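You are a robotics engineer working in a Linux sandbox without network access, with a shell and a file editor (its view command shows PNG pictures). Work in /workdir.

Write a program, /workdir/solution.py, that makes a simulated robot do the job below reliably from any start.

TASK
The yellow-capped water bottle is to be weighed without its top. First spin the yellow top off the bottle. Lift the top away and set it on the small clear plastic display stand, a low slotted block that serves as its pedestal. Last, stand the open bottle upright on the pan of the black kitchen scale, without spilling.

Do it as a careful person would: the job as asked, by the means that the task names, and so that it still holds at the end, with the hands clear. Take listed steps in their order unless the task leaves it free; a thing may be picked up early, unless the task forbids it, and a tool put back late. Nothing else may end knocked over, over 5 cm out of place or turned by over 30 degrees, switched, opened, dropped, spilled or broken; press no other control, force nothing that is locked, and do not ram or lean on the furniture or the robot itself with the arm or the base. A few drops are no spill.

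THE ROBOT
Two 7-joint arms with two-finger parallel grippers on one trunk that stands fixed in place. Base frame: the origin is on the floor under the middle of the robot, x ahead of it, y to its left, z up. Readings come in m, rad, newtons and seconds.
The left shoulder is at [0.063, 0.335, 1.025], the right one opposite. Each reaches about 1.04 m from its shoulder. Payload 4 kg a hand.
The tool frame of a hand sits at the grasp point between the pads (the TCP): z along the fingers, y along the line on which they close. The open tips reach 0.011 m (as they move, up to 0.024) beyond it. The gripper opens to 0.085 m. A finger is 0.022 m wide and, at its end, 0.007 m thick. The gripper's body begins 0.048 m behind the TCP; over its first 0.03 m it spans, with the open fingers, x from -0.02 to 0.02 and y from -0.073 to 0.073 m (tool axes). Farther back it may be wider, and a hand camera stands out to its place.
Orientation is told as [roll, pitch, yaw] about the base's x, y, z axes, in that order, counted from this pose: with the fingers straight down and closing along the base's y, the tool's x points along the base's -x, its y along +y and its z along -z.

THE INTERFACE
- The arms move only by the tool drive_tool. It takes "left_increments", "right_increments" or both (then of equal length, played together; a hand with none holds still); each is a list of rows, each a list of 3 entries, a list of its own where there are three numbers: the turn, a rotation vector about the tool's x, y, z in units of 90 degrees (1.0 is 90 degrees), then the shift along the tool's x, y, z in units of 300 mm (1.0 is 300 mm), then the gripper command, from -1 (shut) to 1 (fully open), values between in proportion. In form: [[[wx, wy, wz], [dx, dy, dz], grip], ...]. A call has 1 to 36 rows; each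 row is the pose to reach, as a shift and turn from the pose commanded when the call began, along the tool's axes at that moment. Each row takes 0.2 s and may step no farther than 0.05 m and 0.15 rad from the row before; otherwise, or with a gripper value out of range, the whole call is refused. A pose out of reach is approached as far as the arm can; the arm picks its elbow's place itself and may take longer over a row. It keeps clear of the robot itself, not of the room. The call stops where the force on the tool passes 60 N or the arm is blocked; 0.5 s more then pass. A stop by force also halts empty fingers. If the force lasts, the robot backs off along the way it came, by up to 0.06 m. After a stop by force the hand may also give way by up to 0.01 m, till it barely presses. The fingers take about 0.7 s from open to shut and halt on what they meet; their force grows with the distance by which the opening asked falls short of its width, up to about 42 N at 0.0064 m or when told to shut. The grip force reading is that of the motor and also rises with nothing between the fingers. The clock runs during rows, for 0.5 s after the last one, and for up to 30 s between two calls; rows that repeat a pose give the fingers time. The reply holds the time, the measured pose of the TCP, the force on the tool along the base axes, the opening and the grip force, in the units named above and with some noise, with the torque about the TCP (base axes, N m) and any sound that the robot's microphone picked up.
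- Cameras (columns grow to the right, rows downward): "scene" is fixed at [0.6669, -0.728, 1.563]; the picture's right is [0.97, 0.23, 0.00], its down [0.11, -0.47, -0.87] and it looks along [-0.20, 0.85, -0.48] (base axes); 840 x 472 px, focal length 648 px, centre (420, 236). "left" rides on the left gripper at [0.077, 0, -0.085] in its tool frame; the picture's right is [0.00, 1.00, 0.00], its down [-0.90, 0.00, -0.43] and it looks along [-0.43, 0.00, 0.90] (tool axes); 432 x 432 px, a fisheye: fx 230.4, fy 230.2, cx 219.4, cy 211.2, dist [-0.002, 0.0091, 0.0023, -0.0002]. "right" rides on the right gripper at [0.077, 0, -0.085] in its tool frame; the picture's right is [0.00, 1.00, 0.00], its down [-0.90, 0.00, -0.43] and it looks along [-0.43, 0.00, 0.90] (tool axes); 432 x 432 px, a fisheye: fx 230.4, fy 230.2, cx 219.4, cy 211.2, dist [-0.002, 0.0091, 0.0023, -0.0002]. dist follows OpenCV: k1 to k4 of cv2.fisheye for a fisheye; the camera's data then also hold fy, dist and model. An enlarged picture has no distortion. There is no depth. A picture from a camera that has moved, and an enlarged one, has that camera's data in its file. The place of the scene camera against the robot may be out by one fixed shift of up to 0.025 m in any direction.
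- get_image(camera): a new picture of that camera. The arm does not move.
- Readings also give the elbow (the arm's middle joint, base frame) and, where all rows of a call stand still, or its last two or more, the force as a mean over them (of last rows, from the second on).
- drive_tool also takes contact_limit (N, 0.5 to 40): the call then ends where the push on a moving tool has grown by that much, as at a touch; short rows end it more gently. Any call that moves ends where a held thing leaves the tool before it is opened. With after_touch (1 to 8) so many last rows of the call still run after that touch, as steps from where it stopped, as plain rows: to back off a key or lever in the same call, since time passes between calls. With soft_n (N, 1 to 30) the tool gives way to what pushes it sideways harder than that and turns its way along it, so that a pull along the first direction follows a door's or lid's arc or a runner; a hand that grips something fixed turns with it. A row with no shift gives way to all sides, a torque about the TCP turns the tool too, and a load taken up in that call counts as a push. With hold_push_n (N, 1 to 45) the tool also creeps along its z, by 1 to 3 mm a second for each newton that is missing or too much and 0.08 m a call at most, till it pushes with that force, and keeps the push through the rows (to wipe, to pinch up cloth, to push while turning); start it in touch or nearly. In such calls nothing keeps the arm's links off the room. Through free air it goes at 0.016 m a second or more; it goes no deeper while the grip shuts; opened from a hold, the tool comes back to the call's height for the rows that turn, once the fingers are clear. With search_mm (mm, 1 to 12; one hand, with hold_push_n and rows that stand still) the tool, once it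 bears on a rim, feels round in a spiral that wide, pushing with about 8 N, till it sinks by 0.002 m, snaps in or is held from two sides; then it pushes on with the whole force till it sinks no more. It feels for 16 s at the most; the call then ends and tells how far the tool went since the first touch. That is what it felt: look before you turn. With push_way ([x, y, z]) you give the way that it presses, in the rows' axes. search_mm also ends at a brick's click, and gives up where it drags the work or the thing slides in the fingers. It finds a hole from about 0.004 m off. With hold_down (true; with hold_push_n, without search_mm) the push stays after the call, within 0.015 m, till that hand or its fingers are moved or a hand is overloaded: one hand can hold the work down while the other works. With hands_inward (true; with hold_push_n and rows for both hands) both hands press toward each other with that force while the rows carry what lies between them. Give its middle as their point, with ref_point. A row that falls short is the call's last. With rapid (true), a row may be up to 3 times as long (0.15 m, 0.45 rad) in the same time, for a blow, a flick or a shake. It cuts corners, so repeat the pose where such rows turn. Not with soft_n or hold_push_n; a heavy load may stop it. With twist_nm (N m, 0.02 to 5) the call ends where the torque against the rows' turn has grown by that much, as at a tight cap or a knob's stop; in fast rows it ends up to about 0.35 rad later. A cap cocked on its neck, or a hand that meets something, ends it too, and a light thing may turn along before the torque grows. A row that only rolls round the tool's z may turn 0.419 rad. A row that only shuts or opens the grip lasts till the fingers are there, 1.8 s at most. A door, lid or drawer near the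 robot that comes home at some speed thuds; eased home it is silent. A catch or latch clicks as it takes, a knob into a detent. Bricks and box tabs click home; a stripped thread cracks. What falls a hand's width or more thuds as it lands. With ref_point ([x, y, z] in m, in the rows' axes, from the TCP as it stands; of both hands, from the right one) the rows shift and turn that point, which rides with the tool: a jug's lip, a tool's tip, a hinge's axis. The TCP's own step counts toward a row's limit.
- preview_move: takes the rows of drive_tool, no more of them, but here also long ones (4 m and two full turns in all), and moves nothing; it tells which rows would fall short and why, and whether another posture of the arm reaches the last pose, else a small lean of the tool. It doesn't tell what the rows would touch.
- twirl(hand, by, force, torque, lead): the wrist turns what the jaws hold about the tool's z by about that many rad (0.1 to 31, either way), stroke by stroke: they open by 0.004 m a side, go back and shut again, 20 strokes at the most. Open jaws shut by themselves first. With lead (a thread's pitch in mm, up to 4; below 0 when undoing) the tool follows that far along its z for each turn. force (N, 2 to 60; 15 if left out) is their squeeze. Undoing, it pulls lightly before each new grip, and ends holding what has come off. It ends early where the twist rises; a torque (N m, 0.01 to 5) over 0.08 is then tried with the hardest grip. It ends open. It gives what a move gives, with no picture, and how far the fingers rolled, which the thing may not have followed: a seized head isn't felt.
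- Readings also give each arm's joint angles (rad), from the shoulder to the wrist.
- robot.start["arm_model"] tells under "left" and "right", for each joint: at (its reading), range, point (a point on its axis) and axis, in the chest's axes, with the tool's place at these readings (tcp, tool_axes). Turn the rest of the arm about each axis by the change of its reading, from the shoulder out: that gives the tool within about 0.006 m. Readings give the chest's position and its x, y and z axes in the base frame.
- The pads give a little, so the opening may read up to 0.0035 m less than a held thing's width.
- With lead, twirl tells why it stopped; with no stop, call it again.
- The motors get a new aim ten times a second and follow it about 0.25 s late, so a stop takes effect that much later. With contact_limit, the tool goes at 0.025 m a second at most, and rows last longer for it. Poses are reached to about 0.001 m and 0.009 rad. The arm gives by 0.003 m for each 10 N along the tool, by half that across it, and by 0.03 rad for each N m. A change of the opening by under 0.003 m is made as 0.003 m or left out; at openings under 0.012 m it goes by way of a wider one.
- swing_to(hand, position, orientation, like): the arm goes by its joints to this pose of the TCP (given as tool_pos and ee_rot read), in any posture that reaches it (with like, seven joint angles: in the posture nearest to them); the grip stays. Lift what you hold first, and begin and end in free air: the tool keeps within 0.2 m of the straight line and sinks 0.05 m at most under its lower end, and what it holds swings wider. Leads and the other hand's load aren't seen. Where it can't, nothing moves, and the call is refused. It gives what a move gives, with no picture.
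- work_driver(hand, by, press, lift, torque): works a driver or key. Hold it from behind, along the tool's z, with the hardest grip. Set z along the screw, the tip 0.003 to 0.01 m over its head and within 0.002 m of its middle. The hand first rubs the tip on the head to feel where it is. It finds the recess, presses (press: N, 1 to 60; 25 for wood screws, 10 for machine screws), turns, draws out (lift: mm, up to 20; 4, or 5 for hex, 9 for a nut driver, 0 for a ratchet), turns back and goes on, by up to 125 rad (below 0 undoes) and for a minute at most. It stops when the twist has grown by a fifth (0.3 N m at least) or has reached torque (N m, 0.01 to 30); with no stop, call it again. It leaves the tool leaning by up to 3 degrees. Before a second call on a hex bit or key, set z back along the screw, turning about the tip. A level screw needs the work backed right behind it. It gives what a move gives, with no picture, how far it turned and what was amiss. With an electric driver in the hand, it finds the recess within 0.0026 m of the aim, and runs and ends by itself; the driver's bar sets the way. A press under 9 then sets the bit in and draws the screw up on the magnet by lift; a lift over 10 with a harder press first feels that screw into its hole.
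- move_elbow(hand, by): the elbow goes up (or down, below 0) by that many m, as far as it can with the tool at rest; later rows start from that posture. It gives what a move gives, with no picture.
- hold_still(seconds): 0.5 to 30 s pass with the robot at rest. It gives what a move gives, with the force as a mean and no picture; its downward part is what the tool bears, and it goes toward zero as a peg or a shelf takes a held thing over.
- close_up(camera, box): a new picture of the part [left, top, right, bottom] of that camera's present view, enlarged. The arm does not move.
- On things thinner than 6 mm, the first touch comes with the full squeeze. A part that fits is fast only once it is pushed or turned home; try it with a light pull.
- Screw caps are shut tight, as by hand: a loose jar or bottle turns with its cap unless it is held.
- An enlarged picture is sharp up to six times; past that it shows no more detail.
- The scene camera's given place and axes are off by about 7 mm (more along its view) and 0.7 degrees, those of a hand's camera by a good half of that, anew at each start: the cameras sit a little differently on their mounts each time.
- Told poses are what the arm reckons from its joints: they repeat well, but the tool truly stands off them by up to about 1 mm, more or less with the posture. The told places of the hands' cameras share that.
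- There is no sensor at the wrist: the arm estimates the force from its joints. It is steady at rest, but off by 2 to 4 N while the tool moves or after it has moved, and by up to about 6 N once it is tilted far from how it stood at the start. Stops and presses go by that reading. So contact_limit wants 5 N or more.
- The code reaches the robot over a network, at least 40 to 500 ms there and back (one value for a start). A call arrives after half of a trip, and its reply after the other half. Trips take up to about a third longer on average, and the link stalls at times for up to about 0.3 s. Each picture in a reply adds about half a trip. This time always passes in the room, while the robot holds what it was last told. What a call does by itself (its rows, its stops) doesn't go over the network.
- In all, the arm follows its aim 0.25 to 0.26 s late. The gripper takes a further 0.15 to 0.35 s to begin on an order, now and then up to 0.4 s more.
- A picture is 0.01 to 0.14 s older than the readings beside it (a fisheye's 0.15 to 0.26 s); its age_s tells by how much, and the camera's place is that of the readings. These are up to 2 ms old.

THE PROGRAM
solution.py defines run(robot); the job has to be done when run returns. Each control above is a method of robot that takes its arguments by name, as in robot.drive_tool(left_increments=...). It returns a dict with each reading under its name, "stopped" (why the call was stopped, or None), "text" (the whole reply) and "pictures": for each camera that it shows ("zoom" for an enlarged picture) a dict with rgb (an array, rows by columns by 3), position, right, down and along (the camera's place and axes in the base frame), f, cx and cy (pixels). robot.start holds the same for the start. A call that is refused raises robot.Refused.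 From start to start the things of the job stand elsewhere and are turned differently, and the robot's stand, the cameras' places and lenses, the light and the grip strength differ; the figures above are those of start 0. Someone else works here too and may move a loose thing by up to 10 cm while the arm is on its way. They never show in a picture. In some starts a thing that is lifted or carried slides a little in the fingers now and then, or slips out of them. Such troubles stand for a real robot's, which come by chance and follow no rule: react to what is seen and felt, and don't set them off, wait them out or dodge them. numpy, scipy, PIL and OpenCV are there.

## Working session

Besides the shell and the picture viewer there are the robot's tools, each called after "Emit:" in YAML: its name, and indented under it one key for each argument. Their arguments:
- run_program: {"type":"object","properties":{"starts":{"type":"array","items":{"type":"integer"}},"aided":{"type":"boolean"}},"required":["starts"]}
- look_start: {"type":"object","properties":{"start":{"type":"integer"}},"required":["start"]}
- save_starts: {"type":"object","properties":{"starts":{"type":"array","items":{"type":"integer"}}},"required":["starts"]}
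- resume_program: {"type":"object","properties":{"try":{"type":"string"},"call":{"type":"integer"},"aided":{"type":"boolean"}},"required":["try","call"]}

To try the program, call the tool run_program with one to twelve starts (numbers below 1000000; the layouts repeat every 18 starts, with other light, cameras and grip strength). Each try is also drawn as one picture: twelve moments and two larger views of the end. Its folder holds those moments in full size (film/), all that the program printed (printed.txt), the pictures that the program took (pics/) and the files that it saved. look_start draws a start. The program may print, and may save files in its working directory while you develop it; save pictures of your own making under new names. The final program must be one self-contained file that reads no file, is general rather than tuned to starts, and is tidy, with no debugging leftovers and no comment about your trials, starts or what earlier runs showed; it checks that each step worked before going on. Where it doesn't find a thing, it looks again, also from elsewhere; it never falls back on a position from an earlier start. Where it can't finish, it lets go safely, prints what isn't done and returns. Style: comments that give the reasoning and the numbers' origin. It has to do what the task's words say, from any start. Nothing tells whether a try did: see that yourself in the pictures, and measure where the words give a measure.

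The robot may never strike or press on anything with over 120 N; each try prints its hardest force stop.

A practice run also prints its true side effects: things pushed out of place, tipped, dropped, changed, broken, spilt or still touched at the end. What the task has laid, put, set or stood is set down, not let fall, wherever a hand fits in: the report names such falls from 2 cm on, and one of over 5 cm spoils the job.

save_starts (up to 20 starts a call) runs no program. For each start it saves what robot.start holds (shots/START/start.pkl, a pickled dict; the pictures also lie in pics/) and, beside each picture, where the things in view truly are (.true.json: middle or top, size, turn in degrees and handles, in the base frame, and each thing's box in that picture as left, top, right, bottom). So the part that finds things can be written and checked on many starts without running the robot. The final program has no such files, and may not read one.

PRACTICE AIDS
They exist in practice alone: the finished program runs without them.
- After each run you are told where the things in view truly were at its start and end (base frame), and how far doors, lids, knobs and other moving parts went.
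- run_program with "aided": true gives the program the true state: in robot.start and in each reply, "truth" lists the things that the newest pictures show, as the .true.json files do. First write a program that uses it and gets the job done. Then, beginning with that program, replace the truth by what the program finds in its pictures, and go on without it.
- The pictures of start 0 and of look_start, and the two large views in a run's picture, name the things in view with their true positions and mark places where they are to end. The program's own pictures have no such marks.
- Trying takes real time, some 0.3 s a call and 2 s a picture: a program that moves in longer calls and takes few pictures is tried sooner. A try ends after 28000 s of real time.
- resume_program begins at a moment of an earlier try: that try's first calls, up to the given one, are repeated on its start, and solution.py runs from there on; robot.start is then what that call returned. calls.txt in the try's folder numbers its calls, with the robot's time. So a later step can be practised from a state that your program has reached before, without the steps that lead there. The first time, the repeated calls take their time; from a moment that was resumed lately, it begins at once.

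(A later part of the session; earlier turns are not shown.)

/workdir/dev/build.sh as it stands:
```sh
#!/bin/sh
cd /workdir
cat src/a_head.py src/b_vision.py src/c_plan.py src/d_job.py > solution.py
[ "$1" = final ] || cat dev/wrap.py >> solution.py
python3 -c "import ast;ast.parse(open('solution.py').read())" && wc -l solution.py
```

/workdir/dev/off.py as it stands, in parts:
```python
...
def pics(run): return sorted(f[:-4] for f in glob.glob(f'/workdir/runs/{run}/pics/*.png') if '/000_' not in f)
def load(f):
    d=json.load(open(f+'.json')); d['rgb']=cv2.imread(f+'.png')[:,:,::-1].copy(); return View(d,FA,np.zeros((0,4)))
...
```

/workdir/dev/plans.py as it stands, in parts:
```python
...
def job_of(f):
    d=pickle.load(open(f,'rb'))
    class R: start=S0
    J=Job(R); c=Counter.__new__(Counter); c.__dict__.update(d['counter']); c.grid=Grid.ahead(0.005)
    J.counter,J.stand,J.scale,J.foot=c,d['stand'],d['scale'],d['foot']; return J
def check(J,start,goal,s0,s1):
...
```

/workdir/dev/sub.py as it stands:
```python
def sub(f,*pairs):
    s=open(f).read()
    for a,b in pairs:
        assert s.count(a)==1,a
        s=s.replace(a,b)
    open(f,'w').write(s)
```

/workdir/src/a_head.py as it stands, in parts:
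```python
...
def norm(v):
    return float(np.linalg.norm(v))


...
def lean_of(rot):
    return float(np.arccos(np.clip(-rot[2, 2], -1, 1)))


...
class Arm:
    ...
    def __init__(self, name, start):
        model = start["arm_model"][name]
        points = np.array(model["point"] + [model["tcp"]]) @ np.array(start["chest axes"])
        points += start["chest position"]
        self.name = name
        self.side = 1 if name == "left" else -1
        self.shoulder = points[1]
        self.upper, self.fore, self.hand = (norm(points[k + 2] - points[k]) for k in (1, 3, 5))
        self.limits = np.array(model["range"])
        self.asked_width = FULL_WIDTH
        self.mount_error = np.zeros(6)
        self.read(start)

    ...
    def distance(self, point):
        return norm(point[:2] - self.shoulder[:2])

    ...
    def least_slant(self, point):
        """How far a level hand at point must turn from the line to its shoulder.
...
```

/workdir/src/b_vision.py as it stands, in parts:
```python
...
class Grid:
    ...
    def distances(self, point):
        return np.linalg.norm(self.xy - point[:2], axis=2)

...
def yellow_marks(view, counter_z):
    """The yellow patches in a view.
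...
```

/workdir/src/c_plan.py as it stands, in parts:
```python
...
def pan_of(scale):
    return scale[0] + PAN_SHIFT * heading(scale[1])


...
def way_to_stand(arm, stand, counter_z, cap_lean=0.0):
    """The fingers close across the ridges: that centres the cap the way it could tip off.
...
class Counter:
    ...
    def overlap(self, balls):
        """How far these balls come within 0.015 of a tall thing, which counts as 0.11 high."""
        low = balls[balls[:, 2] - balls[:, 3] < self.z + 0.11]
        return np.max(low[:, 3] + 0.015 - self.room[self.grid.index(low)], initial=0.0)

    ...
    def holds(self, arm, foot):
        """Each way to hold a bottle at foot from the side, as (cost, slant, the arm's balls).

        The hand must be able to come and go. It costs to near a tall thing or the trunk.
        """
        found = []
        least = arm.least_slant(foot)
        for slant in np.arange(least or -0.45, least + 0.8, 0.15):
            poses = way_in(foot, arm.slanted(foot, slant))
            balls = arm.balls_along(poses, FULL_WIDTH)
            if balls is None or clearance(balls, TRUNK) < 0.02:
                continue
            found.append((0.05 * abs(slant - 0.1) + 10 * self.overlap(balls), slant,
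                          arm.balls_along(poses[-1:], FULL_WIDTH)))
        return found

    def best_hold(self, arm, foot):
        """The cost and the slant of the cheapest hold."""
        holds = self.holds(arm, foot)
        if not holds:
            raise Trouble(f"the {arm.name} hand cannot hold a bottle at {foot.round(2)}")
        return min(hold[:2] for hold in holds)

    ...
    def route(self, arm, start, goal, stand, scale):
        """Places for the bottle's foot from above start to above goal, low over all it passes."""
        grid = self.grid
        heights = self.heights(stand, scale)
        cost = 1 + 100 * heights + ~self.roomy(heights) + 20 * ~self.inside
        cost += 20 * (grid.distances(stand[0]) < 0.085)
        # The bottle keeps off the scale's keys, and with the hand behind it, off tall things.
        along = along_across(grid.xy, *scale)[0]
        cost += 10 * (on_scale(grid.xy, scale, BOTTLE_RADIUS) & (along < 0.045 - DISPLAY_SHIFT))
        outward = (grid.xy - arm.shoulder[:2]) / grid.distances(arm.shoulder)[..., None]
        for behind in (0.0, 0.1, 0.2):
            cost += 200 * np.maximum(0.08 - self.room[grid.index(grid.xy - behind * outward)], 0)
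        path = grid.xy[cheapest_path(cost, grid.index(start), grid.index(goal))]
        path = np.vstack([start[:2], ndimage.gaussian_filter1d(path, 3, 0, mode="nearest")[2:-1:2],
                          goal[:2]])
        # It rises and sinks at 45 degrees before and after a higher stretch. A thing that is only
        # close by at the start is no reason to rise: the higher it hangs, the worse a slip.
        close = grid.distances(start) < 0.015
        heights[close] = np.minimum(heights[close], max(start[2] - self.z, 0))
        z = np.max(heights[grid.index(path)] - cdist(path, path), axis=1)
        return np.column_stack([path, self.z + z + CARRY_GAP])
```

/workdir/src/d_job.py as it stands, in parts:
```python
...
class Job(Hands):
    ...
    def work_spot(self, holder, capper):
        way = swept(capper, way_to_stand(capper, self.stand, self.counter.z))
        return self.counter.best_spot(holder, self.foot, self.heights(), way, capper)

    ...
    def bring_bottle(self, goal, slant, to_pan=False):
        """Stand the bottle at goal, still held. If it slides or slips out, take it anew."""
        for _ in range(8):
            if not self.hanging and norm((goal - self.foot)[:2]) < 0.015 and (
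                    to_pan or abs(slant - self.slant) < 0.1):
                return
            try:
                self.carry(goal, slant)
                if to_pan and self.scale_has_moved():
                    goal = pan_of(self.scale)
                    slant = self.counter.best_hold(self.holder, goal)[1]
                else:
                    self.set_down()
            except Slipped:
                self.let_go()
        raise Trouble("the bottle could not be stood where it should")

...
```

```bash
cd /workdir && cat > dev/t22.py <<'EOF'
import sys; sys.path.insert(0,'dev')
from off import *
for run,hand,first in (('027_start301','right',22),('027_start303','left',8)):
    print(run)
    for f in pics(run)[first:]:
        if not f.endswith(hand): continue
        v=load(f); d=json.load(open(f+'.json'))
        # tool from camera
        C=np.column_stack([[0,1,0],[-.90,0,-.43],[-.43,0,.90]]); C=Rotation.from_matrix(C).as_matrix()
        rot=v.told_rot@C.T; pos=v.told_pos-rot@np.array([.077,0,-.085])
        ms=[m for m in yellow_marks(v,0.91)]
        out=[]
        for m in ms:
            p=v.pos+0.031/m.width*m.ray
            if norm(p-pos)<.25: out.append((rot.T@(p-pos)*1000).round(0))
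        print(f.split('/')[-1],pos,'dip %.3f'%-rot[2,2],'roll %.3f'%rot[2,1],*out)
EOF
python3 dev/t22.py; python3 dev/sum.py '029_*'
```

```text
027_start301
090_right [0.492 0.138 1.016] dip 0.021 roll 0.002 [94. -4.  3.] [-89. 178. -22.]
097_right [0.492 0.138 1.016] dip 0.021 roll 0.002 [94. -4.  3.] [-88. 177. -22.]
099_right [0.492 0.138 1.028] dip 0.031 roll 0.000 [94. -5.  3.] [-102.  181.  -20.]
102_right [0.561 0.172 1.028] dip 0.030 roll -0.000 [94. -5.  3.]
104_right [0.641 0.187 1.029] dip 0.027 roll 0.007 [94. -4.  3.]
106_right [0.687 0.222 1.028] dip 0.027 roll -0.005 [94. -5.  3.]
109_right [0.726 0.263 1.027] dip 0.028 roll 0.002 [94. -5.  3.]
111_right [0.792 0.287 1.028] dip 0.031 roll 0.002 [94. -5.  3.]
113_right [0.87  0.281 1.016] dip 0.039 roll -0.005 [94. -5.  3.]
027_start303
024_left [ 0.724 -0.038  1.224] dip 0.026 roll 0.002 [-105.   -1.  138.]
026_left [ 0.747 -0.054  1.154] dip 0.026 roll 0.002 [-36.   0. 108.]
029_left [ 0.761 -0.066  1.083] dip 0.033 roll 0.003 [35.  1. 90.]
031_left [ 0.778 -0.08   1.018] dip 0.032 roll 0.002 [105.   1.  64.]
033_left [ 0.813 -0.11   1.017] dip 0.025 roll -0.002 [104.  -2.  14.]
037_left [ 0.826 -0.12   1.016] dip 0.032 roll 0.001 [106.  -0.  -2.]
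039_left [ 0.826 -0.119  1.027] dip 0.028 roll 0.001 [106.  -0.  -2.]
042_left [ 0.773 -0.148  1.028] dip 0.031 roll 0.002 [106.  -0.  -3.]
044_left [ 0.718 -0.177  1.027] dip 0.028 roll 0.001 [106.  -0.  -3.]
047_left [ 0.64  -0.164  1.028] dip 0.028 roll -0.002 [106.  -0.  -3.]
049_left [ 0.595 -0.127  1.027] dip 0.030 roll 0.006 [100.  -0.  -6.]
052_left [ 0.556 -0.091  1.034] dip 0.028 roll 0.002 [92. -0. -9.]
058_left [ 0.521 -0.02   1.017] dip 0.028 roll 0.003 [105.   1.  85.]
060_left [ 0.55  -0.082  1.017] dip 0.028 roll 0.003 [105.  -1.  13.]
064_left [ 0.557 -0.095  1.016] dip 0.021 roll -0.002 [106.  -0.   0.]
066_left [ 0.558 -0.095  1.027] dip 0.036 roll -0.002 [106.  -1.   0.]
068_left [ 0.508 -0.049  1.029] dip 0.027 roll 0.007 [100.  -0.  -4.]
074_left [0.479 0.018 1.018] dip 0.029 roll 0.007 [104.   2.  77.]
077_left [ 0.501 -0.038  1.017] dip 0.026 roll 0.006 [104.  -1.  13.]
109_left [ 0.508 -0.052  1.016] dip 0.025 roll 0.005 [99.  0.  4.] [ -85. -148.  106.]
111_left [ 0.508 -0.052  1.016] dip 0.025 roll 0.005 [99.  0.  4.] [ -85. -148.  106.]
113_left [ 0.509 -0.053  1.029] dip 0.035 roll 0.004 [83. -0. -6.] [ -95. -147.  104.]
114_left [ 0.509 -0.053  1.029] dip 0.035 roll 0.004 [83. -0. -6.] [ -95. -147.  104.]
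121_left [0.477 0.022 1.018] dip 0.028 roll -0.002 [97.  1. 93.]
123_left [ 0.501 -0.038  1.017] dip 0.028 roll -0.002 [97. -1. 24.] [ -86. -148.  121.]
126_left [ 0.51  -0.055  1.017] dip 0.028 roll -0.001 [98. -0.  9.] [ -83. -145.   99.]
128_left [ 0.51  -0.055  1.028] dip 0.033 roll 0.002 [98. -0.  9.] [ -97. -148.  102.]
131_left [ 0.552 -0.102  1.029] dip 0.028 roll 0.003 [83. -0.  6.]
132_left [ 0.552 -0.102  1.029] dip 0.027 roll 0.003 [83. -0.  7.]
138_left [ 0.524 -0.039  1.018] dip 0.026 roll 0.001 [97.  1. 74.] [-101. -145.  137.]
140_left [ 0.541 -0.082  1.017] dip 0.023 roll 0.001 [97. -1. 25.]
144_left [ 0.55  -0.1    1.017] dip 0.022 roll 0.000 [98. -0. 10.]
146_left [ 0.551 -0.1    1.028] dip 0.032 roll 0.005 [85. -0.  2.]
147_left [ 0.551 -0.1    1.028] dip 0.032 roll 0.005 [85. -0.  2.]
153_left [ 0.521 -0.033  1.018] dip 0.031 roll 0.003 [97.  1. 85.] [-103. -147.  149.]
155_left [ 0.544 -0.087  1.018] dip 0.029 roll 0.004 [96. -0. 24.]
159_left [ 0.552 -0.104  1.017] dip 0.030 roll 0.003 [98.  0. 11.]
161_left [ 0.551 -0.103  1.029] dip 0.030 roll -0.002 [84.  0.  6.]
162_left [ 0.551 -0.103  1.029] dip 0.030 roll -0.002 [84. -0.  7.]
169_left [ 0.522 -0.041  1.019] dip 0.029 roll -0.002 [96. -1. 85.] [-101. -146.  135.]
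171_left [ 0.546 -0.092  1.017] dip 0.029 roll -0.002 [97. -0. 22.]
174_left [ 0.554 -0.108  1.017] dip 0.028 roll -0.001 [98. -1. 10.]
176_left [ 0.554 -0.108  1.029] dip 0.032 roll 0.001 [98. -0.  9.]
178_left [ 0.596 -0.151  1.029] dip 0.025 roll 0.005 [98. -1. 10.] [-109. -106.  -20.]
180_left [ 0.661 -0.173  1.029] dip 0.032 roll -0.001 [98. -1. 10.]
183_left [ 0.736 -0.145  1.029] dip 0.028 roll 0.004 [98. -0.  9.]
185_left [ 0.775 -0.11   1.028] dip 0.028 roll 0.001 [98. -0.  9.]
187_left [ 0.81  -0.064  1.03 ] dip 0.030 roll 0.001 [98. -0. 11.]
189_left [ 0.812 -0.004  1.046] dip 0.023 roll 0.001 [98. -0. 11.]
191_left [0.812 0.072 1.047] dip 0.034 roll 0.007 [98. -0. 11.]
193_left [0.809 0.083 1.047] dip 0.026 roll -0.001 [98. -0. 11.]
194_left [0.809 0.083 1.047] dip 0.027 roll -0.001 [98. -0. 11.]
200_left [0.747 0.116 1.038] dip 0.027 roll -0.001 [95.  0. 81.] [-109.  218.   41.]
202_left [0.747 0.116 1.037] dip 0.027 roll -0.001 [96. -0. 81.] [-109.  218.   41.]
029_start301 left take_bottle carry uncap set_cap rest_capper weigh carry real 379 s
029_start303 left take_bottle carry uncap set_cap #58:CSLID[-4.] rest_capper weigh carry #74:Btilt3 #74:BSLID[-1. -6.] #76:Btilt2 #78:Btilt3 #80:Btilt2 #82:Btilt2 #83:Btilt2 #84:Btilt3 #85:Btilt3 #86:Btilt2 #87:Btilt2 #90:Btilt2 real 357 s
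```

```bash
cd /workdir && cat > /tmp/e.py <<'EOF'
import sys; sys.path.insert(0,'dev')
from sub import sub
sub('src/c_plan.py',
('''        # The bottle keeps off the scale's keys''','''        # Within 0.075 of full stretch, the wrist is so nearly straight that the hand strays.
        stretch = arm.upper + arm.fore + arm.hand
        cost += 2000 * np.maximum(grid.distances(arm.shoulder) + 0.075 - stretch, 0)
        # The bottle keeps off the scale's keys'''))
sub('src/d_job.py',
('''        for _ in range(8):
            if not self.hanging and norm''','''        for _ in range(15):
            if not self.hanging and norm'''))
EOF
python3 /tmp/e.py && cat > dev/plans2.py <<'EOF'
"""Both ways of sharing out, wherever feasible."""
import sys; sys.path.insert(0,'dev')
from plans import *
for f in sorted(glob.glob('/workdir/dev/maps/*.pkl'),key=lambda f:int(f.split('start')[1][:-4])%18):
    J=job_of(f); n=int(f.split('start')[1][:-4]); c=J.counter; o=[]
    for h,k in (J.arms,J.arms[::-1]):
        J.holder,J.capper=h,k
        try:
            lean=lean_of(way_to_stand(k,J.stand,c.z)[1][1]); w,spot,sl=J.work_spot(h,k); c0,s0=c.best_hold(h,J.foot); pan=pan_of(J.scale); c2,s2=c.best_hold(h,pan)
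        except Trouble as e: o.append(h.name[0]+' no'); continue
        t1=check(J,J.foot,spot,s0,sl)[1] if spot is not J.foot else '-'
        t2=check(J,spot,pan,sl,s2)[1]
        o.append('%s cost %.2f (%.2f %.2f %.2f %.2f) %s %s'%(h.name[0],5*lean+w+c0+c2,5*lean,w,c0,c2,t1.split(' bad')[0],t2.split(' trunk')[0]))
    print(n%18,n,' || '.join(o))
EOF
OMP_NUM_THREADS=1 timeout 550 python3 dev/plans2.py
```

```text
0 216 l cost 0.29 (0.20 0.07 0.02 0.00) - L0.75 far0.81 bad0 || r cost 0.43 (0.00 0.24 0.19 0.01) L0.11 far0.51 L0.65 far0.96 bad0
0 306 l cost 0.29 (0.20 0.07 0.02 0.00) - L0.76 far0.81 bad0 || r cost 0.45 (0.00 0.22 0.22 0.01) L0.09 far0.48 L0.67 far0.96 bad0
1 217 l cost 0.78 (0.00 0.77 0.00 0.00) L0.27 far0.80 L0.50 far0.77 bad0 || r cost 1.03 (0.00 1.02 0.01 0.00) L0.36 far0.68 L0.49 far0.91 bad0
1 307 l cost 0.39 (0.00 0.38 0.00 0.01) L0.27 far0.80 L0.51 far0.77 bad0 || r cost 1.03 (0.00 1.01 0.02 0.00) L0.31 far0.68 L0.42 far0.83 bad0
2 308 l cost 0.27 (0.00 0.19 0.09 0.00) - L0.68 far0.80 bad0 || r no
2 200 l cost 0.28 (0.00 0.19 0.09 0.00) - L0.67 far0.80 bad0 || r no
3 201 l cost 0.19 (0.00 0.18 0.01 0.00) L0.06 far0.64 L0.49 far0.75 bad0 || r cost 0.63 (0.00 0.24 0.39 0.00) L0.11 far0.48 L0.44 far0.82 bad0
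4 202 l cost 0.29 (0.00 0.24 0.03 0.02) L0.09 far0.64 L0.42 far0.69 bad0 || r cost 0.89 (0.00 0.51 0.38 0.00) L0.10 far0.49 L0.38 far0.76 bad0
5 203 l cost 1.01 (0.70 0.30 0.00 0.00) L0.21 far0.83 L0.51 far0.84 bad0 || r cost 1.14 (0.70 0.43 0.01 0.00) L0.32 far0.72 L0.59 far0.92 bad0
6 204 l cost 3.06 (2.80 0.21 0.00 0.05) L0.11 far0.77 L0.48 far0.86 bad0 || r cost 0.40 (0.00 0.37 0.03 0.00) L0.25 far0.63 L0.51 far0.95 bad0
7 205 l cost 0.46 (0.00 0.46 0.00 0.00) L0.29 far0.79 L0.70 far0.86 bad0 || r cost 0.49 (0.00 0.47 0.02 0.00) L0.36 far0.67 L0.54 far0.99 bad0
8 206 l cost 0.43 (0.10 0.33 0.00 0.00) L0.23 far0.81 L0.49 far0.85 bad0 || r cost 0.46 (0.00 0.45 0.01 0.00) L0.42 far0.75 L0.48 far0.96 bad0
9 207 l cost 0.41 (0.00 0.37 0.04 0.00) L0.27 far0.83 L0.47 far0.73 bad0 || r cost 0.86 (0.00 0.57 0.29 0.00) L0.66 far0.73 L0.38 far0.89 bad0
10 100 l cost 0.75 (0.00 0.75 0.00 0.00) L0.35 far0.82 L0.50 far0.79 bad0 || r cost 0.86 (0.00 0.74 0.12 0.00) L0.47 far0.69 L0.49 far0.93 bad0
10 208 l cost 0.65 (0.00 0.64 0.00 0.01) L0.35 far0.82 L0.50 far0.79 bad0 || r cost 0.64 (0.00 0.60 0.03 0.00) L0.42 far0.69 L0.47 far0.93 bad0
11 209 l cost 0.23 (0.00 0.19 0.03 0.00) L0.08 far0.64 L0.67 far0.86 bad0 || r cost 0.96 (0.00 0.93 0.03 0.00) L0.26 far0.65 L0.46 far0.89 bad0
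11 101 l cost 0.21 (0.00 0.19 0.02 0.00) L0.08 far0.64 L0.49 far0.86 bad0 || r cost 0.95 (0.00 0.93 0.03 0.00) L0.24 far0.65 L0.45 far0.89 bad0
12 102 l cost 0.03 (0.00 0.01 0.00 0.02) - L0.50 far0.81 bad0 || r cost 1.24 (0.50 0.26 0.48 0.00) L0.13 far0.48 L0.65 far0.89 bad0
12 300 l cost 0.02 (0.00 0.01 0.00 0.00) - L0.50 far0.80 bad0 || r cost 1.24 (0.50 0.26 0.48 0.00) L0.13 far0.48 L0.66 far0.90 bad0
12 210 l cost 0.02 (0.00 0.01 0.00 0.00) - L0.50 far0.81 bad0 || r cost 1.24 (0.50 0.26 0.48 0.00) L0.13 far0.48 L0.66 far0.90 bad0
13 211 l cost 0.73 (0.00 0.72 0.01 0.00) L0.18 far0.72 L0.64 far0.88 bad0 || r cost 0.88 (0.00 0.55 0.33 0.00) L0.52 far0.76 L0.69 far0.97 bad0
13 301 l cost 0.52 (0.00 0.22 0.29 0.00) L0.11 far0.67 L0.76 far0.88 bad0 || r cost 0.39 (0.00 0.37 0.02 0.00) L0.30 far0.64 L0.54 far0.97 bad0
13 103 l cost 0.36 (0.00 0.36 0.00 0.00) L0.16 far0.72 L0.63 far0.88 bad0 || r cost 0.39 (0.00 0.37 0.02 0.00) L0.49 far0.73 L0.62 far0.95 bad0
14 302 l cost 0.37 (0.00 0.36 0.00 0.00) L0.26 far0.75 L0.55 far0.80 bad0 || r cost 0.61 (0.00 0.59 0.02 0.00) L0.28 far0.68 L0.47 far0.91 bad0
14 104 l cost 0.74 (0.00 0.73 0.00 0.00) L0.36 far0.75 L0.64 far0.81 bad0 || r cost 0.76 (0.00 0.64 0.12 0.00) L0.31 far0.68 L0.51 far0.91 bad0
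14 212 l cost 0.38 (0.00 0.38 0.01 0.00) L0.28 far0.75 L0.58 far0.80 bad0 || r cost 0.40 (0.00 0.37 0.02 0.00) L0.29 far0.68 L0.48 far0.91 bad0
15 213 l cost 0.42 (0.00 0.42 0.00 0.00) L0.32 far0.89 L0.49 far0.86 bad0 || r cost 1.49 (1.00 0.48 0.01 0.00) L0.53 far0.79 L0.46 far0.93 bad0
15 303 l cost 0.45 (0.00 0.45 0.00 0.00) L0.38 far0.89 L0.56 far0.86 bad0 || r cost 1.49 (1.00 0.49 0.01 0.00) L0.62 far0.89 L0.46 far0.93 bad0
15 105 l cost 0.47 (0.00 0.46 0.00 0.00) L0.33 far0.89 L0.50 far0.86 bad0 || r cost 1.51 (1.00 0.50 0.01 0.00) L0.66 far0.89 L0.49 far0.93 bad0
16 214 l cost 0.02 (0.00 0.01 0.00 0.00) - L0.51 far0.81 bad0 || r cost 1.20 (0.50 0.27 0.43 0.00) L0.14 far0.48 L0.55 far0.83 bad0
16 304 l cost 0.02 (0.00 0.01 0.00 0.01) - L0.50 far0.80 bad0 || r cost 1.21 (0.50 0.27 0.43 0.00) L0.14 far0.48 L0.55 far0.82 bad0
17 305 l cost 1.35 (1.30 0.02 0.02 0.01) - L0.43 far0.76 bad0 || r cost 0.29 (0.00 0.26 0.03 0.00) L0.14 far0.58 L0.41 far0.82 bad0
17 215 l cost 1.35 (1.30 0.02 0.02 0.01) - L0.43 far0.76 bad0 || r cost 0.26 (0.00 0.23 0.03 0.00) L0.11 far0.55 L0.42 far0.82 bad0
```

```bash
cd /workdir && cat > /tmp/e.py <<'EOF'
import sys; sys.path.insert(0,'dev')
from sub import sub
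sub('src/a_head.py',
('''        self.limits = np.array(model["range"])
''','''        self.stretch = self.upper + self.fore + self.hand
        self.limits = np.array(model["range"])
'''))
sub('src/c_plan.py',
('''        stretch = arm.upper + arm.fore + arm.hand
        cost += 2000 * np.maximum(grid.distances(arm.shoulder) + 0.075 - stretch, 0)
''','''        cost += 2000 * np.maximum(grid.distances(arm.shoulder) + 0.075 - arm.stretch, 0)
'''),
('''        The hand must be able to come and go. It costs to near a tall thing or the trunk.
        """
        found = []
        least = arm.least_slant(foot)
''','''        The hand must be able to come and go. It costs to near a tall thing or full stretch.
        """
        found = []
        least = arm.least_slant(foot)
        strain = 3 * max(arm.distance(foot) + 0.15 - arm.stretch, 0)
'''),
('''found.append((0.05 * abs(slant - 0.1) + 10 * self.overlap(balls), slant,''',
 '''found.append((strain + 0.05 * abs(slant - 0.1) + 10 * self.overlap(balls), slant,'''))
EOF
python3 /tmp/e.py && OMP_NUM_THREADS=1 timeout 550 python3 dev/plans.py | awk '{print $1,$2,$3,$(NF-5),$(NF-4),$(NF-3)}' | tr '\n' ';'; sh dev/build.sh final; awk 'length>100{print FILENAME": "FNR}' solution.py
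```

```text
0 216 l L0.75 far0.81 bad0;0 306 l L0.76 far0.81 bad0;1 217 l L0.50 far0.77 bad0;1 307 l L0.51 far0.77 bad0;2 308 l L0.68 far0.80 bad0;2 200 l L0.67 far0.80 bad0;3 201 l L0.49 far0.75 bad0;4 202 l L0.42 far0.69 bad0;5 203 l L0.51 far0.84 bad0;6 204 r L0.51 far0.95 bad0;7 205 l L0.70 far0.86 bad0;8 206 l L0.49 far0.85 bad0;9 207 l L0.47 far0.73 bad0;10 100 l L0.50 far0.79 bad0;10 208 r L0.47 far0.93 bad0;11 209 l L0.67 far0.86 bad0;11 101 l L0.49 far0.86 bad0;12 102 l L0.50 far0.81 bad0;12 300 l L0.50 far0.80 bad0;12 210 l L0.50 far0.81 bad0;13 211 l L0.64 far0.88 bad0;13 301 l L0.76 far0.88 bad0;13 103 l L0.63 far0.88 bad0;14 302 l L0.55 far0.80 bad0;14 104 l L0.64 far0.81 bad0;14 212 l L0.58 far0.80 bad0;15 213 l L0.49 far0.86 bad0;15 303 l L0.56 far0.86 bad0;15 105 l L0.50 far0.86 bad0;16 214 l L0.51 far0.81 bad0;16 304 l L0.50 far0.80 bad0;17 305 r L0.41 far0.82 bad0;17 215 r L0.42 far0.82 bad0;1508 solution.py
```

Emit:
run_program:
  starts: [309,310,311,312,313,314,315,316,317]

```text
start 309: the program ran to its end; ended at 231 s after 114 calls; force stops 0; side effects: none; picture: runs/030_start309/film.png
truly, at the start (base frame, m): water bottle middle [0.484, -0.121, 1.016], turned 64.0 degrees; lid middle [0.484, -0.121, 1.12], turned 64.0 degrees; slotted display stand middle [0.446, 0.133, 0.917], turned 172.0 degrees; kitchen scale pan top [0.743, 0.13, 0.928], turned -90.0 degrees; ink pad middle [0.558, -0.28, 0.918], turned -90.0 degrees; index card middle [0.52, 0.32, 0.911], turned 180.0 degrees; kitchen scale tare button middle [0.639, 0.075, 0.929], slid to -0.0 (shut 0.0, open 0.002)
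truly, at the end (base frame, m): water bottle middle [0.74, 0.13, 1.034], turned 108.0 degrees; lid middle [0.445, 0.133, 0.93], turned -67.0 degrees; slotted display stand middle [0.446, 0.134, 0.917], turned 172.0 degrees; kitchen scale pan top [0.743, 0.13, 0.928], turned -90.0 degrees; kitchen scale tare button middle [0.639, 0.075, 0.929], slid to -0.0 (shut 0.0, open 0.002); kitchen scale middle [0.725, 0.13, 0.919], turned -90.0 degrees; index card middle [0.52, 0.32, 0.911], turned 180.0 degrees; top left service counter drawer middle [0.625, 0.121, 0.778], slid to 0.0 (shut 0.0, open 0.475); microfibre cloth middle [0.529, -0.602, 0.913], its own corners [[0.4, -0.461, 0.913], [0.387, -0.721, 0.913], [0.65, -0.737, 0.913], [0.663, -0.477, 0.913]], 100% lying open; ink pad middle [0.558, -0.28, 0.918], turned -90.0 degrees; pen pot middle [0.878, -0.09, 0.959], turned -90.0 degrees
truly, parts that move: kitchen scale tare button slides from 0 (shut) to 2 (open) mm: -0 at the start, -0 to -0 on the way, -0 at the end; socket switch turns from -7 (shut) to 7 (open) degrees: -7 at the start, -7 to -7 on the way, -7 at the end; top left service counter drawer slides from 0 (shut) to 475 (open) mm: 0 at the start, 0 to 0 on the way, 0 at the end; second left service counter drawer slides from 0 (shut) to 475 (open) mm: 0 at the start, 0 to 0 on the way, 0 at the end; second socket switch turns from -7 (shut) to 7 (open) degrees: 7 at the start, 7 to 7 on the way, 7 at the end

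start 310: the program ran to its end; ended at 199 s after 95 calls; force stops 0; side effects: none; picture: runs/030_start310/film.png
truly, at the start (base frame, m): water bottle middle [0.501, -0.101, 1.016], turned 59.0 degrees; lid middle [0.501, -0.101, 1.12], turned 59.0 degrees; slotted display stand middle [0.411, 0.083, 0.917], turned 47.0 degrees; kitchen scale pan top [0.672, 0.13, 0.928], turned -90.0 degrees; kitchen scale tare button middle [0.568, 0.075, 0.929], slid to -0.0 (shut 0.0, open 0.002); ink pad middle [0.558, -0.28, 0.918], turned -90.0 degrees; index card middle [0.52, 0.32, 0.911], turned 180.0 degrees; kitchen scale middle [0.654, 0.13, 0.919], turned -90.0 degrees
truly, at the end (base frame, m): water bottle middle [0.668, 0.126, 1.034], turned 142.0 degrees; lid middle [0.413, 0.083, 0.93], turned -31.0 degrees; slotted display stand middle [0.411, 0.083, 0.917], turned 47.0 degrees; kitchen scale pan top [0.672, 0.13, 0.928], turned -90.0 degrees; kitchen scale tare button middle [0.568, 0.075, 0.929], slid to -0.0 (shut 0.0, open 0.002); kitchen scale middle [0.654, 0.13, 0.919], turned -90.0 degrees; index card middle [0.52, 0.32, 0.911], turned 180.0 degrees; microfibre cloth middle [0.529, -0.602, 0.913], its own corners [[0.4, -0.461, 0.913], [0.387, -0.721, 0.913], [0.65, -0.737, 0.913], [0.663, -0.477, 0.913]], 100% lying open; ink pad middle [0.558, -0.28, 0.918], turned -90.0 degrees; pen pot middle [0.878, -0.09, 0.959], turned -90.0 degrees
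truly, parts that move: kitchen scale tare button slides from 0 (shut) to 2 (open) mm: -0 at the start, -0 to -0 on the way, -0 at the end; socket switch turns from -7 (shut) to 7 (open) degrees: -7 at the start, -7 to -7 on the way, -7 at the end; second socket switch turns from -7 (shut) to 7 (open) degrees: 7 at the start, 7 to 7 on the way, 7 at the end

start 311: the program ran to its end; ended at 202 s after 93 calls; force stops 0; side effects: none; picture: runs/030_start311/film.png
truly, at the start (base frame, m): water bottle middle [0.754, -0.129, 1.016], turned -106.0 degrees; lid middle [0.754, -0.129, 1.12], turned -106.0 degrees; slotted display stand middle [0.705, 0.0, 0.917], turned -19.0 degrees; kitchen scale pan top [0.846, 0.159, 0.928], turned -90.0 degrees; index card middle [0.52, 0.27, 0.911], turned 180.0 degrees; ink pad middle [0.558, -0.33, 0.918], turned -90.0 degrees
truly, at the end (base frame, m): water bottle middle [0.843, 0.161, 1.034], turned -94.0 degrees; lid middle [0.705, -0.002, 0.93], turned 93.0 degrees; slotted display stand middle [0.705, 0.0, 0.917], turned -19.0 degrees; kitchen scale pan top [0.846, 0.159, 0.928], turned -90.0 degrees; kitchen scale middle [0.828, 0.159, 0.919], turned -90.0 degrees; index card middle [0.52, 0.27, 0.911], turned 180.0 degrees; ink pad middle [0.558, -0.33, 0.918], turned -90.0 degrees; microfibre cloth middle [0.529, -0.652, 0.913], its own corners [[0.4, -0.511, 0.913], [0.387, -0.771, 0.913], [0.65, -0.787, 0.913], [0.663, -0.527, 0.913]], 100% lying open; pen pot middle [0.878, -0.14, 0.959], turned -90.0 degrees
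truly, parts that move: kitchen scale tare button slides from 0 (shut) to 2 (open) mm: -0 at the start, -0 to -0 on the way, -0 at the end; socket switch turns from -7 (shut) to 7 (open) degrees: -7 at the start, -7 to -7 on the way, -7 at the end; second socket switch turns from -7 (shut) to 7 (open) degrees: 7 at the start, 7 to 7 on the way, 7 at the end

start 312: the program ran to its end; ended at 199 s after 106 calls; force stops 0; side effects: none; picture: runs/030_start312/film.png
truly, at the start (base frame, m): water bottle middle [0.668, -0.148, 1.016], turned 16.0 degrees; lid middle [0.668, -0.148, 1.12], turned 16.0 degrees; slotted display stand middle [0.695, 0.254, 0.917], turned -171.0 degrees; kitchen scale pan top [0.898, 0.13, 0.928], turned -90.0 degrees; ink pad middle [0.558, -0.28, 0.918], turned -90.0 degrees; index card middle [0.52, 0.32, 0.911], turned 180.0 degrees
truly, at the end (base frame, m): water bottle middle [0.891, 0.126, 1.034], turned 53.0 degrees; lid middle [0.696, 0.254, 0.93], turned 20.0 degrees; slotted display stand middle [0.695, 0.254, 0.917], turned -171.0 degrees; kitchen scale pan top [0.898, 0.13, 0.928], turned -90.0 degrees; kitchen scale tare button middle [0.794, 0.075, 0.929], slid to -0.0 (shut 0.0, open 0.002); kitchen scale middle [0.88, 0.13, 0.919], turned -90.0 degrees; pen pot middle [0.878, -0.09, 0.959], turned -90.0 degrees; socket switch middle [0.983, -0.216, 1.147], turned to -7.0 degrees (shut -7.0, open 7.0); second socket switch middle [0.983, -0.245, 1.147], turned to 7.0 degrees (shut -7.0, open 7.0); index card middle [0.52, 0.32, 0.911], turned 180.0 degrees; rubber stamp middle [0.902, -0.26, 0.949], turned 180.0 degrees
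truly, parts that move: kitchen scale tare button slides from 0 (shut) to 2 (open) mm: -0 at the start, -0 to -0 on the way, -0 at the end; socket switch turns from -7 (shut) to 7 (open) degrees: -7 at the start, -7 to -7 on the way, -7 at the end; second socket switch turns from -7 (shut) to 7 (open) degrees: 7 at the start, 7 to 7 on the way, 7 at the end

start 313: the program ran to its end; ended at 230 s after 109 calls; force stops 0; side effects: none; picture: runs/030_start313/film.png
truly, at the start (base frame, m): water bottle middle [0.707, -0.131, 1.016], turned 53.0 degrees; lid middle [0.707, -0.131, 1.12], turned 53.0 degrees; slotted display stand middle [0.518, -0.045, 0.917], turned 140.0 degrees; kitchen scale pan top [0.896, 0.216, 0.928], turned -90.0 degrees; ink pad middle [0.608, -0.28, 0.918], turned -90.0 degrees
truly, at the end (base frame, m): water bottle middle [0.901, 0.212, 1.034], turned 88.0 degrees; lid middle [0.519, -0.047, 0.93], turned -92.0 degrees; slotted display stand middle [0.518, -0.045, 0.917], turned 140.0 degrees; kitchen scale pan top [0.896, 0.216, 0.928], turned -90.0 degrees; kitchen scale tare button middle [0.792, 0.161, 0.929], slid to -0.0 (shut 0.0, open 0.002); kitchen scale middle [0.878, 0.216, 0.919], turned -90.0 degrees; index card middle [0.57, 0.32, 0.911], turned 180.0 degrees; microfibre cloth middle [0.579, -0.602, 0.913], its own corners [[0.45, -0.461, 0.913], [0.437, -0.721, 0.913], [0.7, -0.737, 0.913], [0.713, -0.477, 0.913]], 100% lying open; pen pot middle [0.928, -0.09, 0.959], turned -90.0 degrees; ink pad middle [0.608, -0.28, 0.918], turned -90.0 degrees
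truly, parts that move: kitchen scale tare button slides from 0 (shut) to 2 (open) mm: -0 at the start, -0 to -0 on the way, -0 at the end; socket switch turns from -7 (shut) to 7 (open) degrees: -7 at the start, -7 to -7 on the way, -7 at the end; second socket switch turns from -7 (shut) to 7 (open) degrees: 7 at the start, 7 to 7 on the way, 7 at the end

start 314: the program ran to its end; ended at 174 s after 93 calls; force stops 0; side effects: none; picture: runs/030_start314/film.png
truly, at the start (base frame, m): water bottle middle [0.76, -0.072, 1.016], turned 47.0 degrees; lid middle [0.76, -0.072, 1.12], turned 47.0 degrees; slotted display stand middle [0.637, 0.034, 0.917], turned -2.0 degrees; kitchen scale pan top [0.852, 0.13, 0.928], turned -90.0 degrees; ink pad middle [0.608, -0.28, 0.918], turned -90.0 degrees; index card middle [0.57, 0.32, 0.911], turned 180.0 degrees
truly, at the end (base frame, m): water bottle middle [0.851, 0.133, 1.034], turned 61.0 degrees; lid middle [0.639, 0.033, 0.93], turned -86.0 degrees; slotted display stand middle [0.637, 0.034, 0.917], turned -2.0 degrees; kitchen scale pan top [0.852, 0.13, 0.928], turned -90.0 degrees; kitchen scale tare button middle [0.748, 0.075, 0.929], slid to -0.0 (shut 0.0, open 0.002); kitchen scale middle [0.834, 0.13, 0.919], turned -90.0 degrees; index card middle [0.57, 0.32, 0.911], turned 180.0 degrees; pen pot middle [0.928, -0.09, 0.959], turned -90.0 degrees; microfibre cloth middle [0.579, -0.602, 0.913], its own corners [[0.45, -0.461, 0.913], [0.437, -0.721, 0.913], [0.7, -0.737, 0.913], [0.713, -0.477, 0.913]], 100% lying open; ink pad middle [0.608, -0.28, 0.918], turned -90.0 degrees
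truly, parts that move: kitchen scale tare button slides from 0 (shut) to 2 (open) mm: -0 at the start, -0 to -0 on the way, -0 at the end; socket switch turns from -7 (shut) to 7 (open) degrees: -7 at the start, -7 to -7 on the way, -7 at the end; second socket switch turns from -7 (shut) to 7 (open) degrees: 7 at the start, 7 to 7 on the way, 7 at the end

start 315: the program ran to its end; ended at 239 s after 113 calls; force stops 0; side effects: none; picture: runs/030_start315/film.png
truly, at the start (base frame, m): water bottle middle [0.709, -0.183, 1.016], turned 134.0 degrees; lid middle [0.709, -0.183, 1.12], turned 134.0 degrees; slotted display stand middle [0.527, 0.015, 0.917], turned 3.0 degrees; kitchen scale pan top [0.72, 0.13, 0.928], turned -90.0 degrees; ink pad middle [0.558, -0.28, 0.918], turned -90.0 degrees; kitchen scale tare button middle [0.616, 0.075, 0.929], slid to -0.0 (shut 0.0, open 0.002); index card middle [0.52, 0.32, 0.911], turned 180.0 degrees
truly, at the end (base frame, m): water bottle middle [0.715, 0.13, 1.034], turned 168.0 degrees; lid middle [0.526, 0.014, 0.93], turned 28.0 degrees; slotted display stand middle [0.527, 0.015, 0.917], turned 3.0 degrees; kitchen scale pan top [0.72, 0.13, 0.928], turned -90.0 degrees; kitchen scale tare button middle [0.616, 0.075, 0.929], slid to -0.0 (shut 0.0, open 0.002); kitchen scale middle [0.702, 0.13, 0.919], turned -90.0 degrees; index card middle [0.52, 0.32, 0.911], turned 180.0 degrees; microfibre cloth middle [0.529, -0.602, 0.913], its own corners [[0.4, -0.461, 0.913], [0.387, -0.721, 0.913], [0.65, -0.737, 0.913], [0.663, -0.477, 0.913]], 100% lying open; ink pad middle [0.558, -0.28, 0.918], turned -90.0 degrees; pen pot middle [0.878, -0.09, 0.959], turned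 -90.0 degrees
truly, parts that move: kitchen scale tare button slides from 0 (shut) to 2 (open) mm: -0 at the start, -0 to -0 on the way, -0 at the end; socket switch turns from -7 (shut) to 7 (open) degrees: -7 at the start, -7 to -7 on the way, -7 at the end; second socket switch turns from -7 (shut) to 7 (open) degrees: 7 at the start, 7 to 7 on the way, 7 at the end

start 316: the program ran to its end; ended at 199 s after 101 calls; force stops 0; side effects: none; picture: runs/030_start316/film.png
truly, at the start (base frame, m): water bottle middle [0.711, -0.17, 1.016], turned -81.0 degrees; lid middle [0.711, -0.17, 1.12], turned -81.0 degrees; slotted display stand middle [0.422, -0.094, 0.917], turned 28.0 degrees; kitchen scale pan top [0.784, 0.13, 0.928], turned -90.0 degrees; ink pad middle [0.558, -0.28, 0.918], turned -90.0 degrees; kitchen scale tare button middle [0.68, 0.075, 0.929], slid to -0.0 (shut 0.0, open 0.002); index card middle [0.52, 0.32, 0.911], turned -180.0 degrees
truly, at the end (base frame, m): water bottle middle [0.78, 0.127, 1.034], turned -29.0 degrees; lid middle [0.423, -0.095, 0.93], turned -82.0 degrees; slotted display stand middle [0.422, -0.094, 0.917], turned 28.0 degrees; kitchen scale pan top [0.784, 0.13, 0.928], turned -90.0 degrees; kitchen scale middle [0.766, 0.13, 0.919], turned -90.0 degrees; pen pot middle [0.878, -0.09, 0.959], turned -90.0 degrees; socket switch middle [0.984, -0.215, 1.147], turned to -7.0 degrees (shut -7.0, open 7.0); index card middle [0.52, 0.32, 0.911], turned -180.0 degrees; rubber stamp middle [0.788, -0.26, 0.949], turned -180.0 degrees; top left service counter drawer middle [0.625, 0.121, 0.778], slid to 0.0 (shut 0.0, open 0.475); second socket switch middle [0.984,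 -0.245, 1.147], turned to 7.0 degrees (shut -7.0, open 7.0)
truly, parts that move: kitchen scale tare button slides from 0 (shut) to 2 (open) mm: -0 at the start, -0 to -0 on the way, -0 at the end; socket switch turns from -7 (shut) to 7 (open) degrees: -7 at the start, -7 to -7 on the way, -7 at the end; second socket switch turns from -7 (shut) to 7 (open) degrees: 7 at the start, 7 to 7 on the way, 7 at the end; top left service counter drawer slides from 0 (shut) to 475 (open) mm: 0 at the start, 0 to 0 on the way, 0 at the end; second left service counter drawer slides from 0 (shut) to 475 (open) mm: 0 at the start, 0 to 0 on the way, 0 at the end

start 317: the program ran to its end; ended at 202 s after 94 calls; force stops 0; side effects: none; picture: runs/030_start317/film.png
truly, at the start (base frame, m): water bottle middle [0.456, -0.096, 1.016], turned 120.0 degrees; lid middle [0.456, -0.096, 1.12], turned 120.0 degrees; slotted display stand middle [0.453, 0.064, 0.917], turned -69.0 degrees; kitchen scale pan top [0.846, -0.024, 0.928], turned -90.0 degrees; index card middle [0.52, 0.22, 0.911], turned 180.0 degrees; ink pad middle [0.558, -0.38, 0.918], turned -90.0 degrees
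truly, at the end (base frame, m): water bottle middle [0.836, -0.024, 1.034], turned 160.0 degrees; lid middle [0.454, 0.061, 0.93], turned -43.0 degrees; slotted display stand middle [0.453, 0.064, 0.917], turned -69.0 degrees; kitchen scale pan top [0.846, -0.024, 0.928], turned -90.0 degrees; kitchen scale tare button middle [0.742, -0.079, 0.929], slid to -0.0 (shut 0.0, open 0.002); kitchen scale middle [0.828, -0.024, 0.919], turned -90.0 degrees; pen pot middle [0.878, -0.19, 0.959], turned -90.0 degrees; ink pad middle [0.558, -0.38, 0.918], turned -90.0 degrees; index card middle [0.52, 0.22, 0.911], turned 180.0 degrees; socket switch middle [0.983, -0.316, 1.147], turned to -7.0 degrees (shut -7.0, open 7.0); second socket switch middle [0.983, -0.345, 1.147], turned to 7.0 degrees (shut -7.0, open 7.0); microfibre cloth middle [0.529, -0.702, 0.913], its own corners [[0.4, -0.561, 0.913], [0.387, -0.821, 0.913], [0.65, -0.837, 0.913], [0.663, -0.577, 0.913]], 100% lying open
truly, parts that move: kitchen scale tare button slides from 0 (shut) to 2 (open) mm: -0 at the start, -0 to -0 on the way, -0 at the end; socket switch turns from -7 (shut) to 7 (open) degrees: -7 at the start, -7 to -7 on the way, -7 at the end; second socket switch turns from -7 (shut) to 7 (open) degrees: 7 at the start, 7 to 7 on the way, 7 at the end
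```

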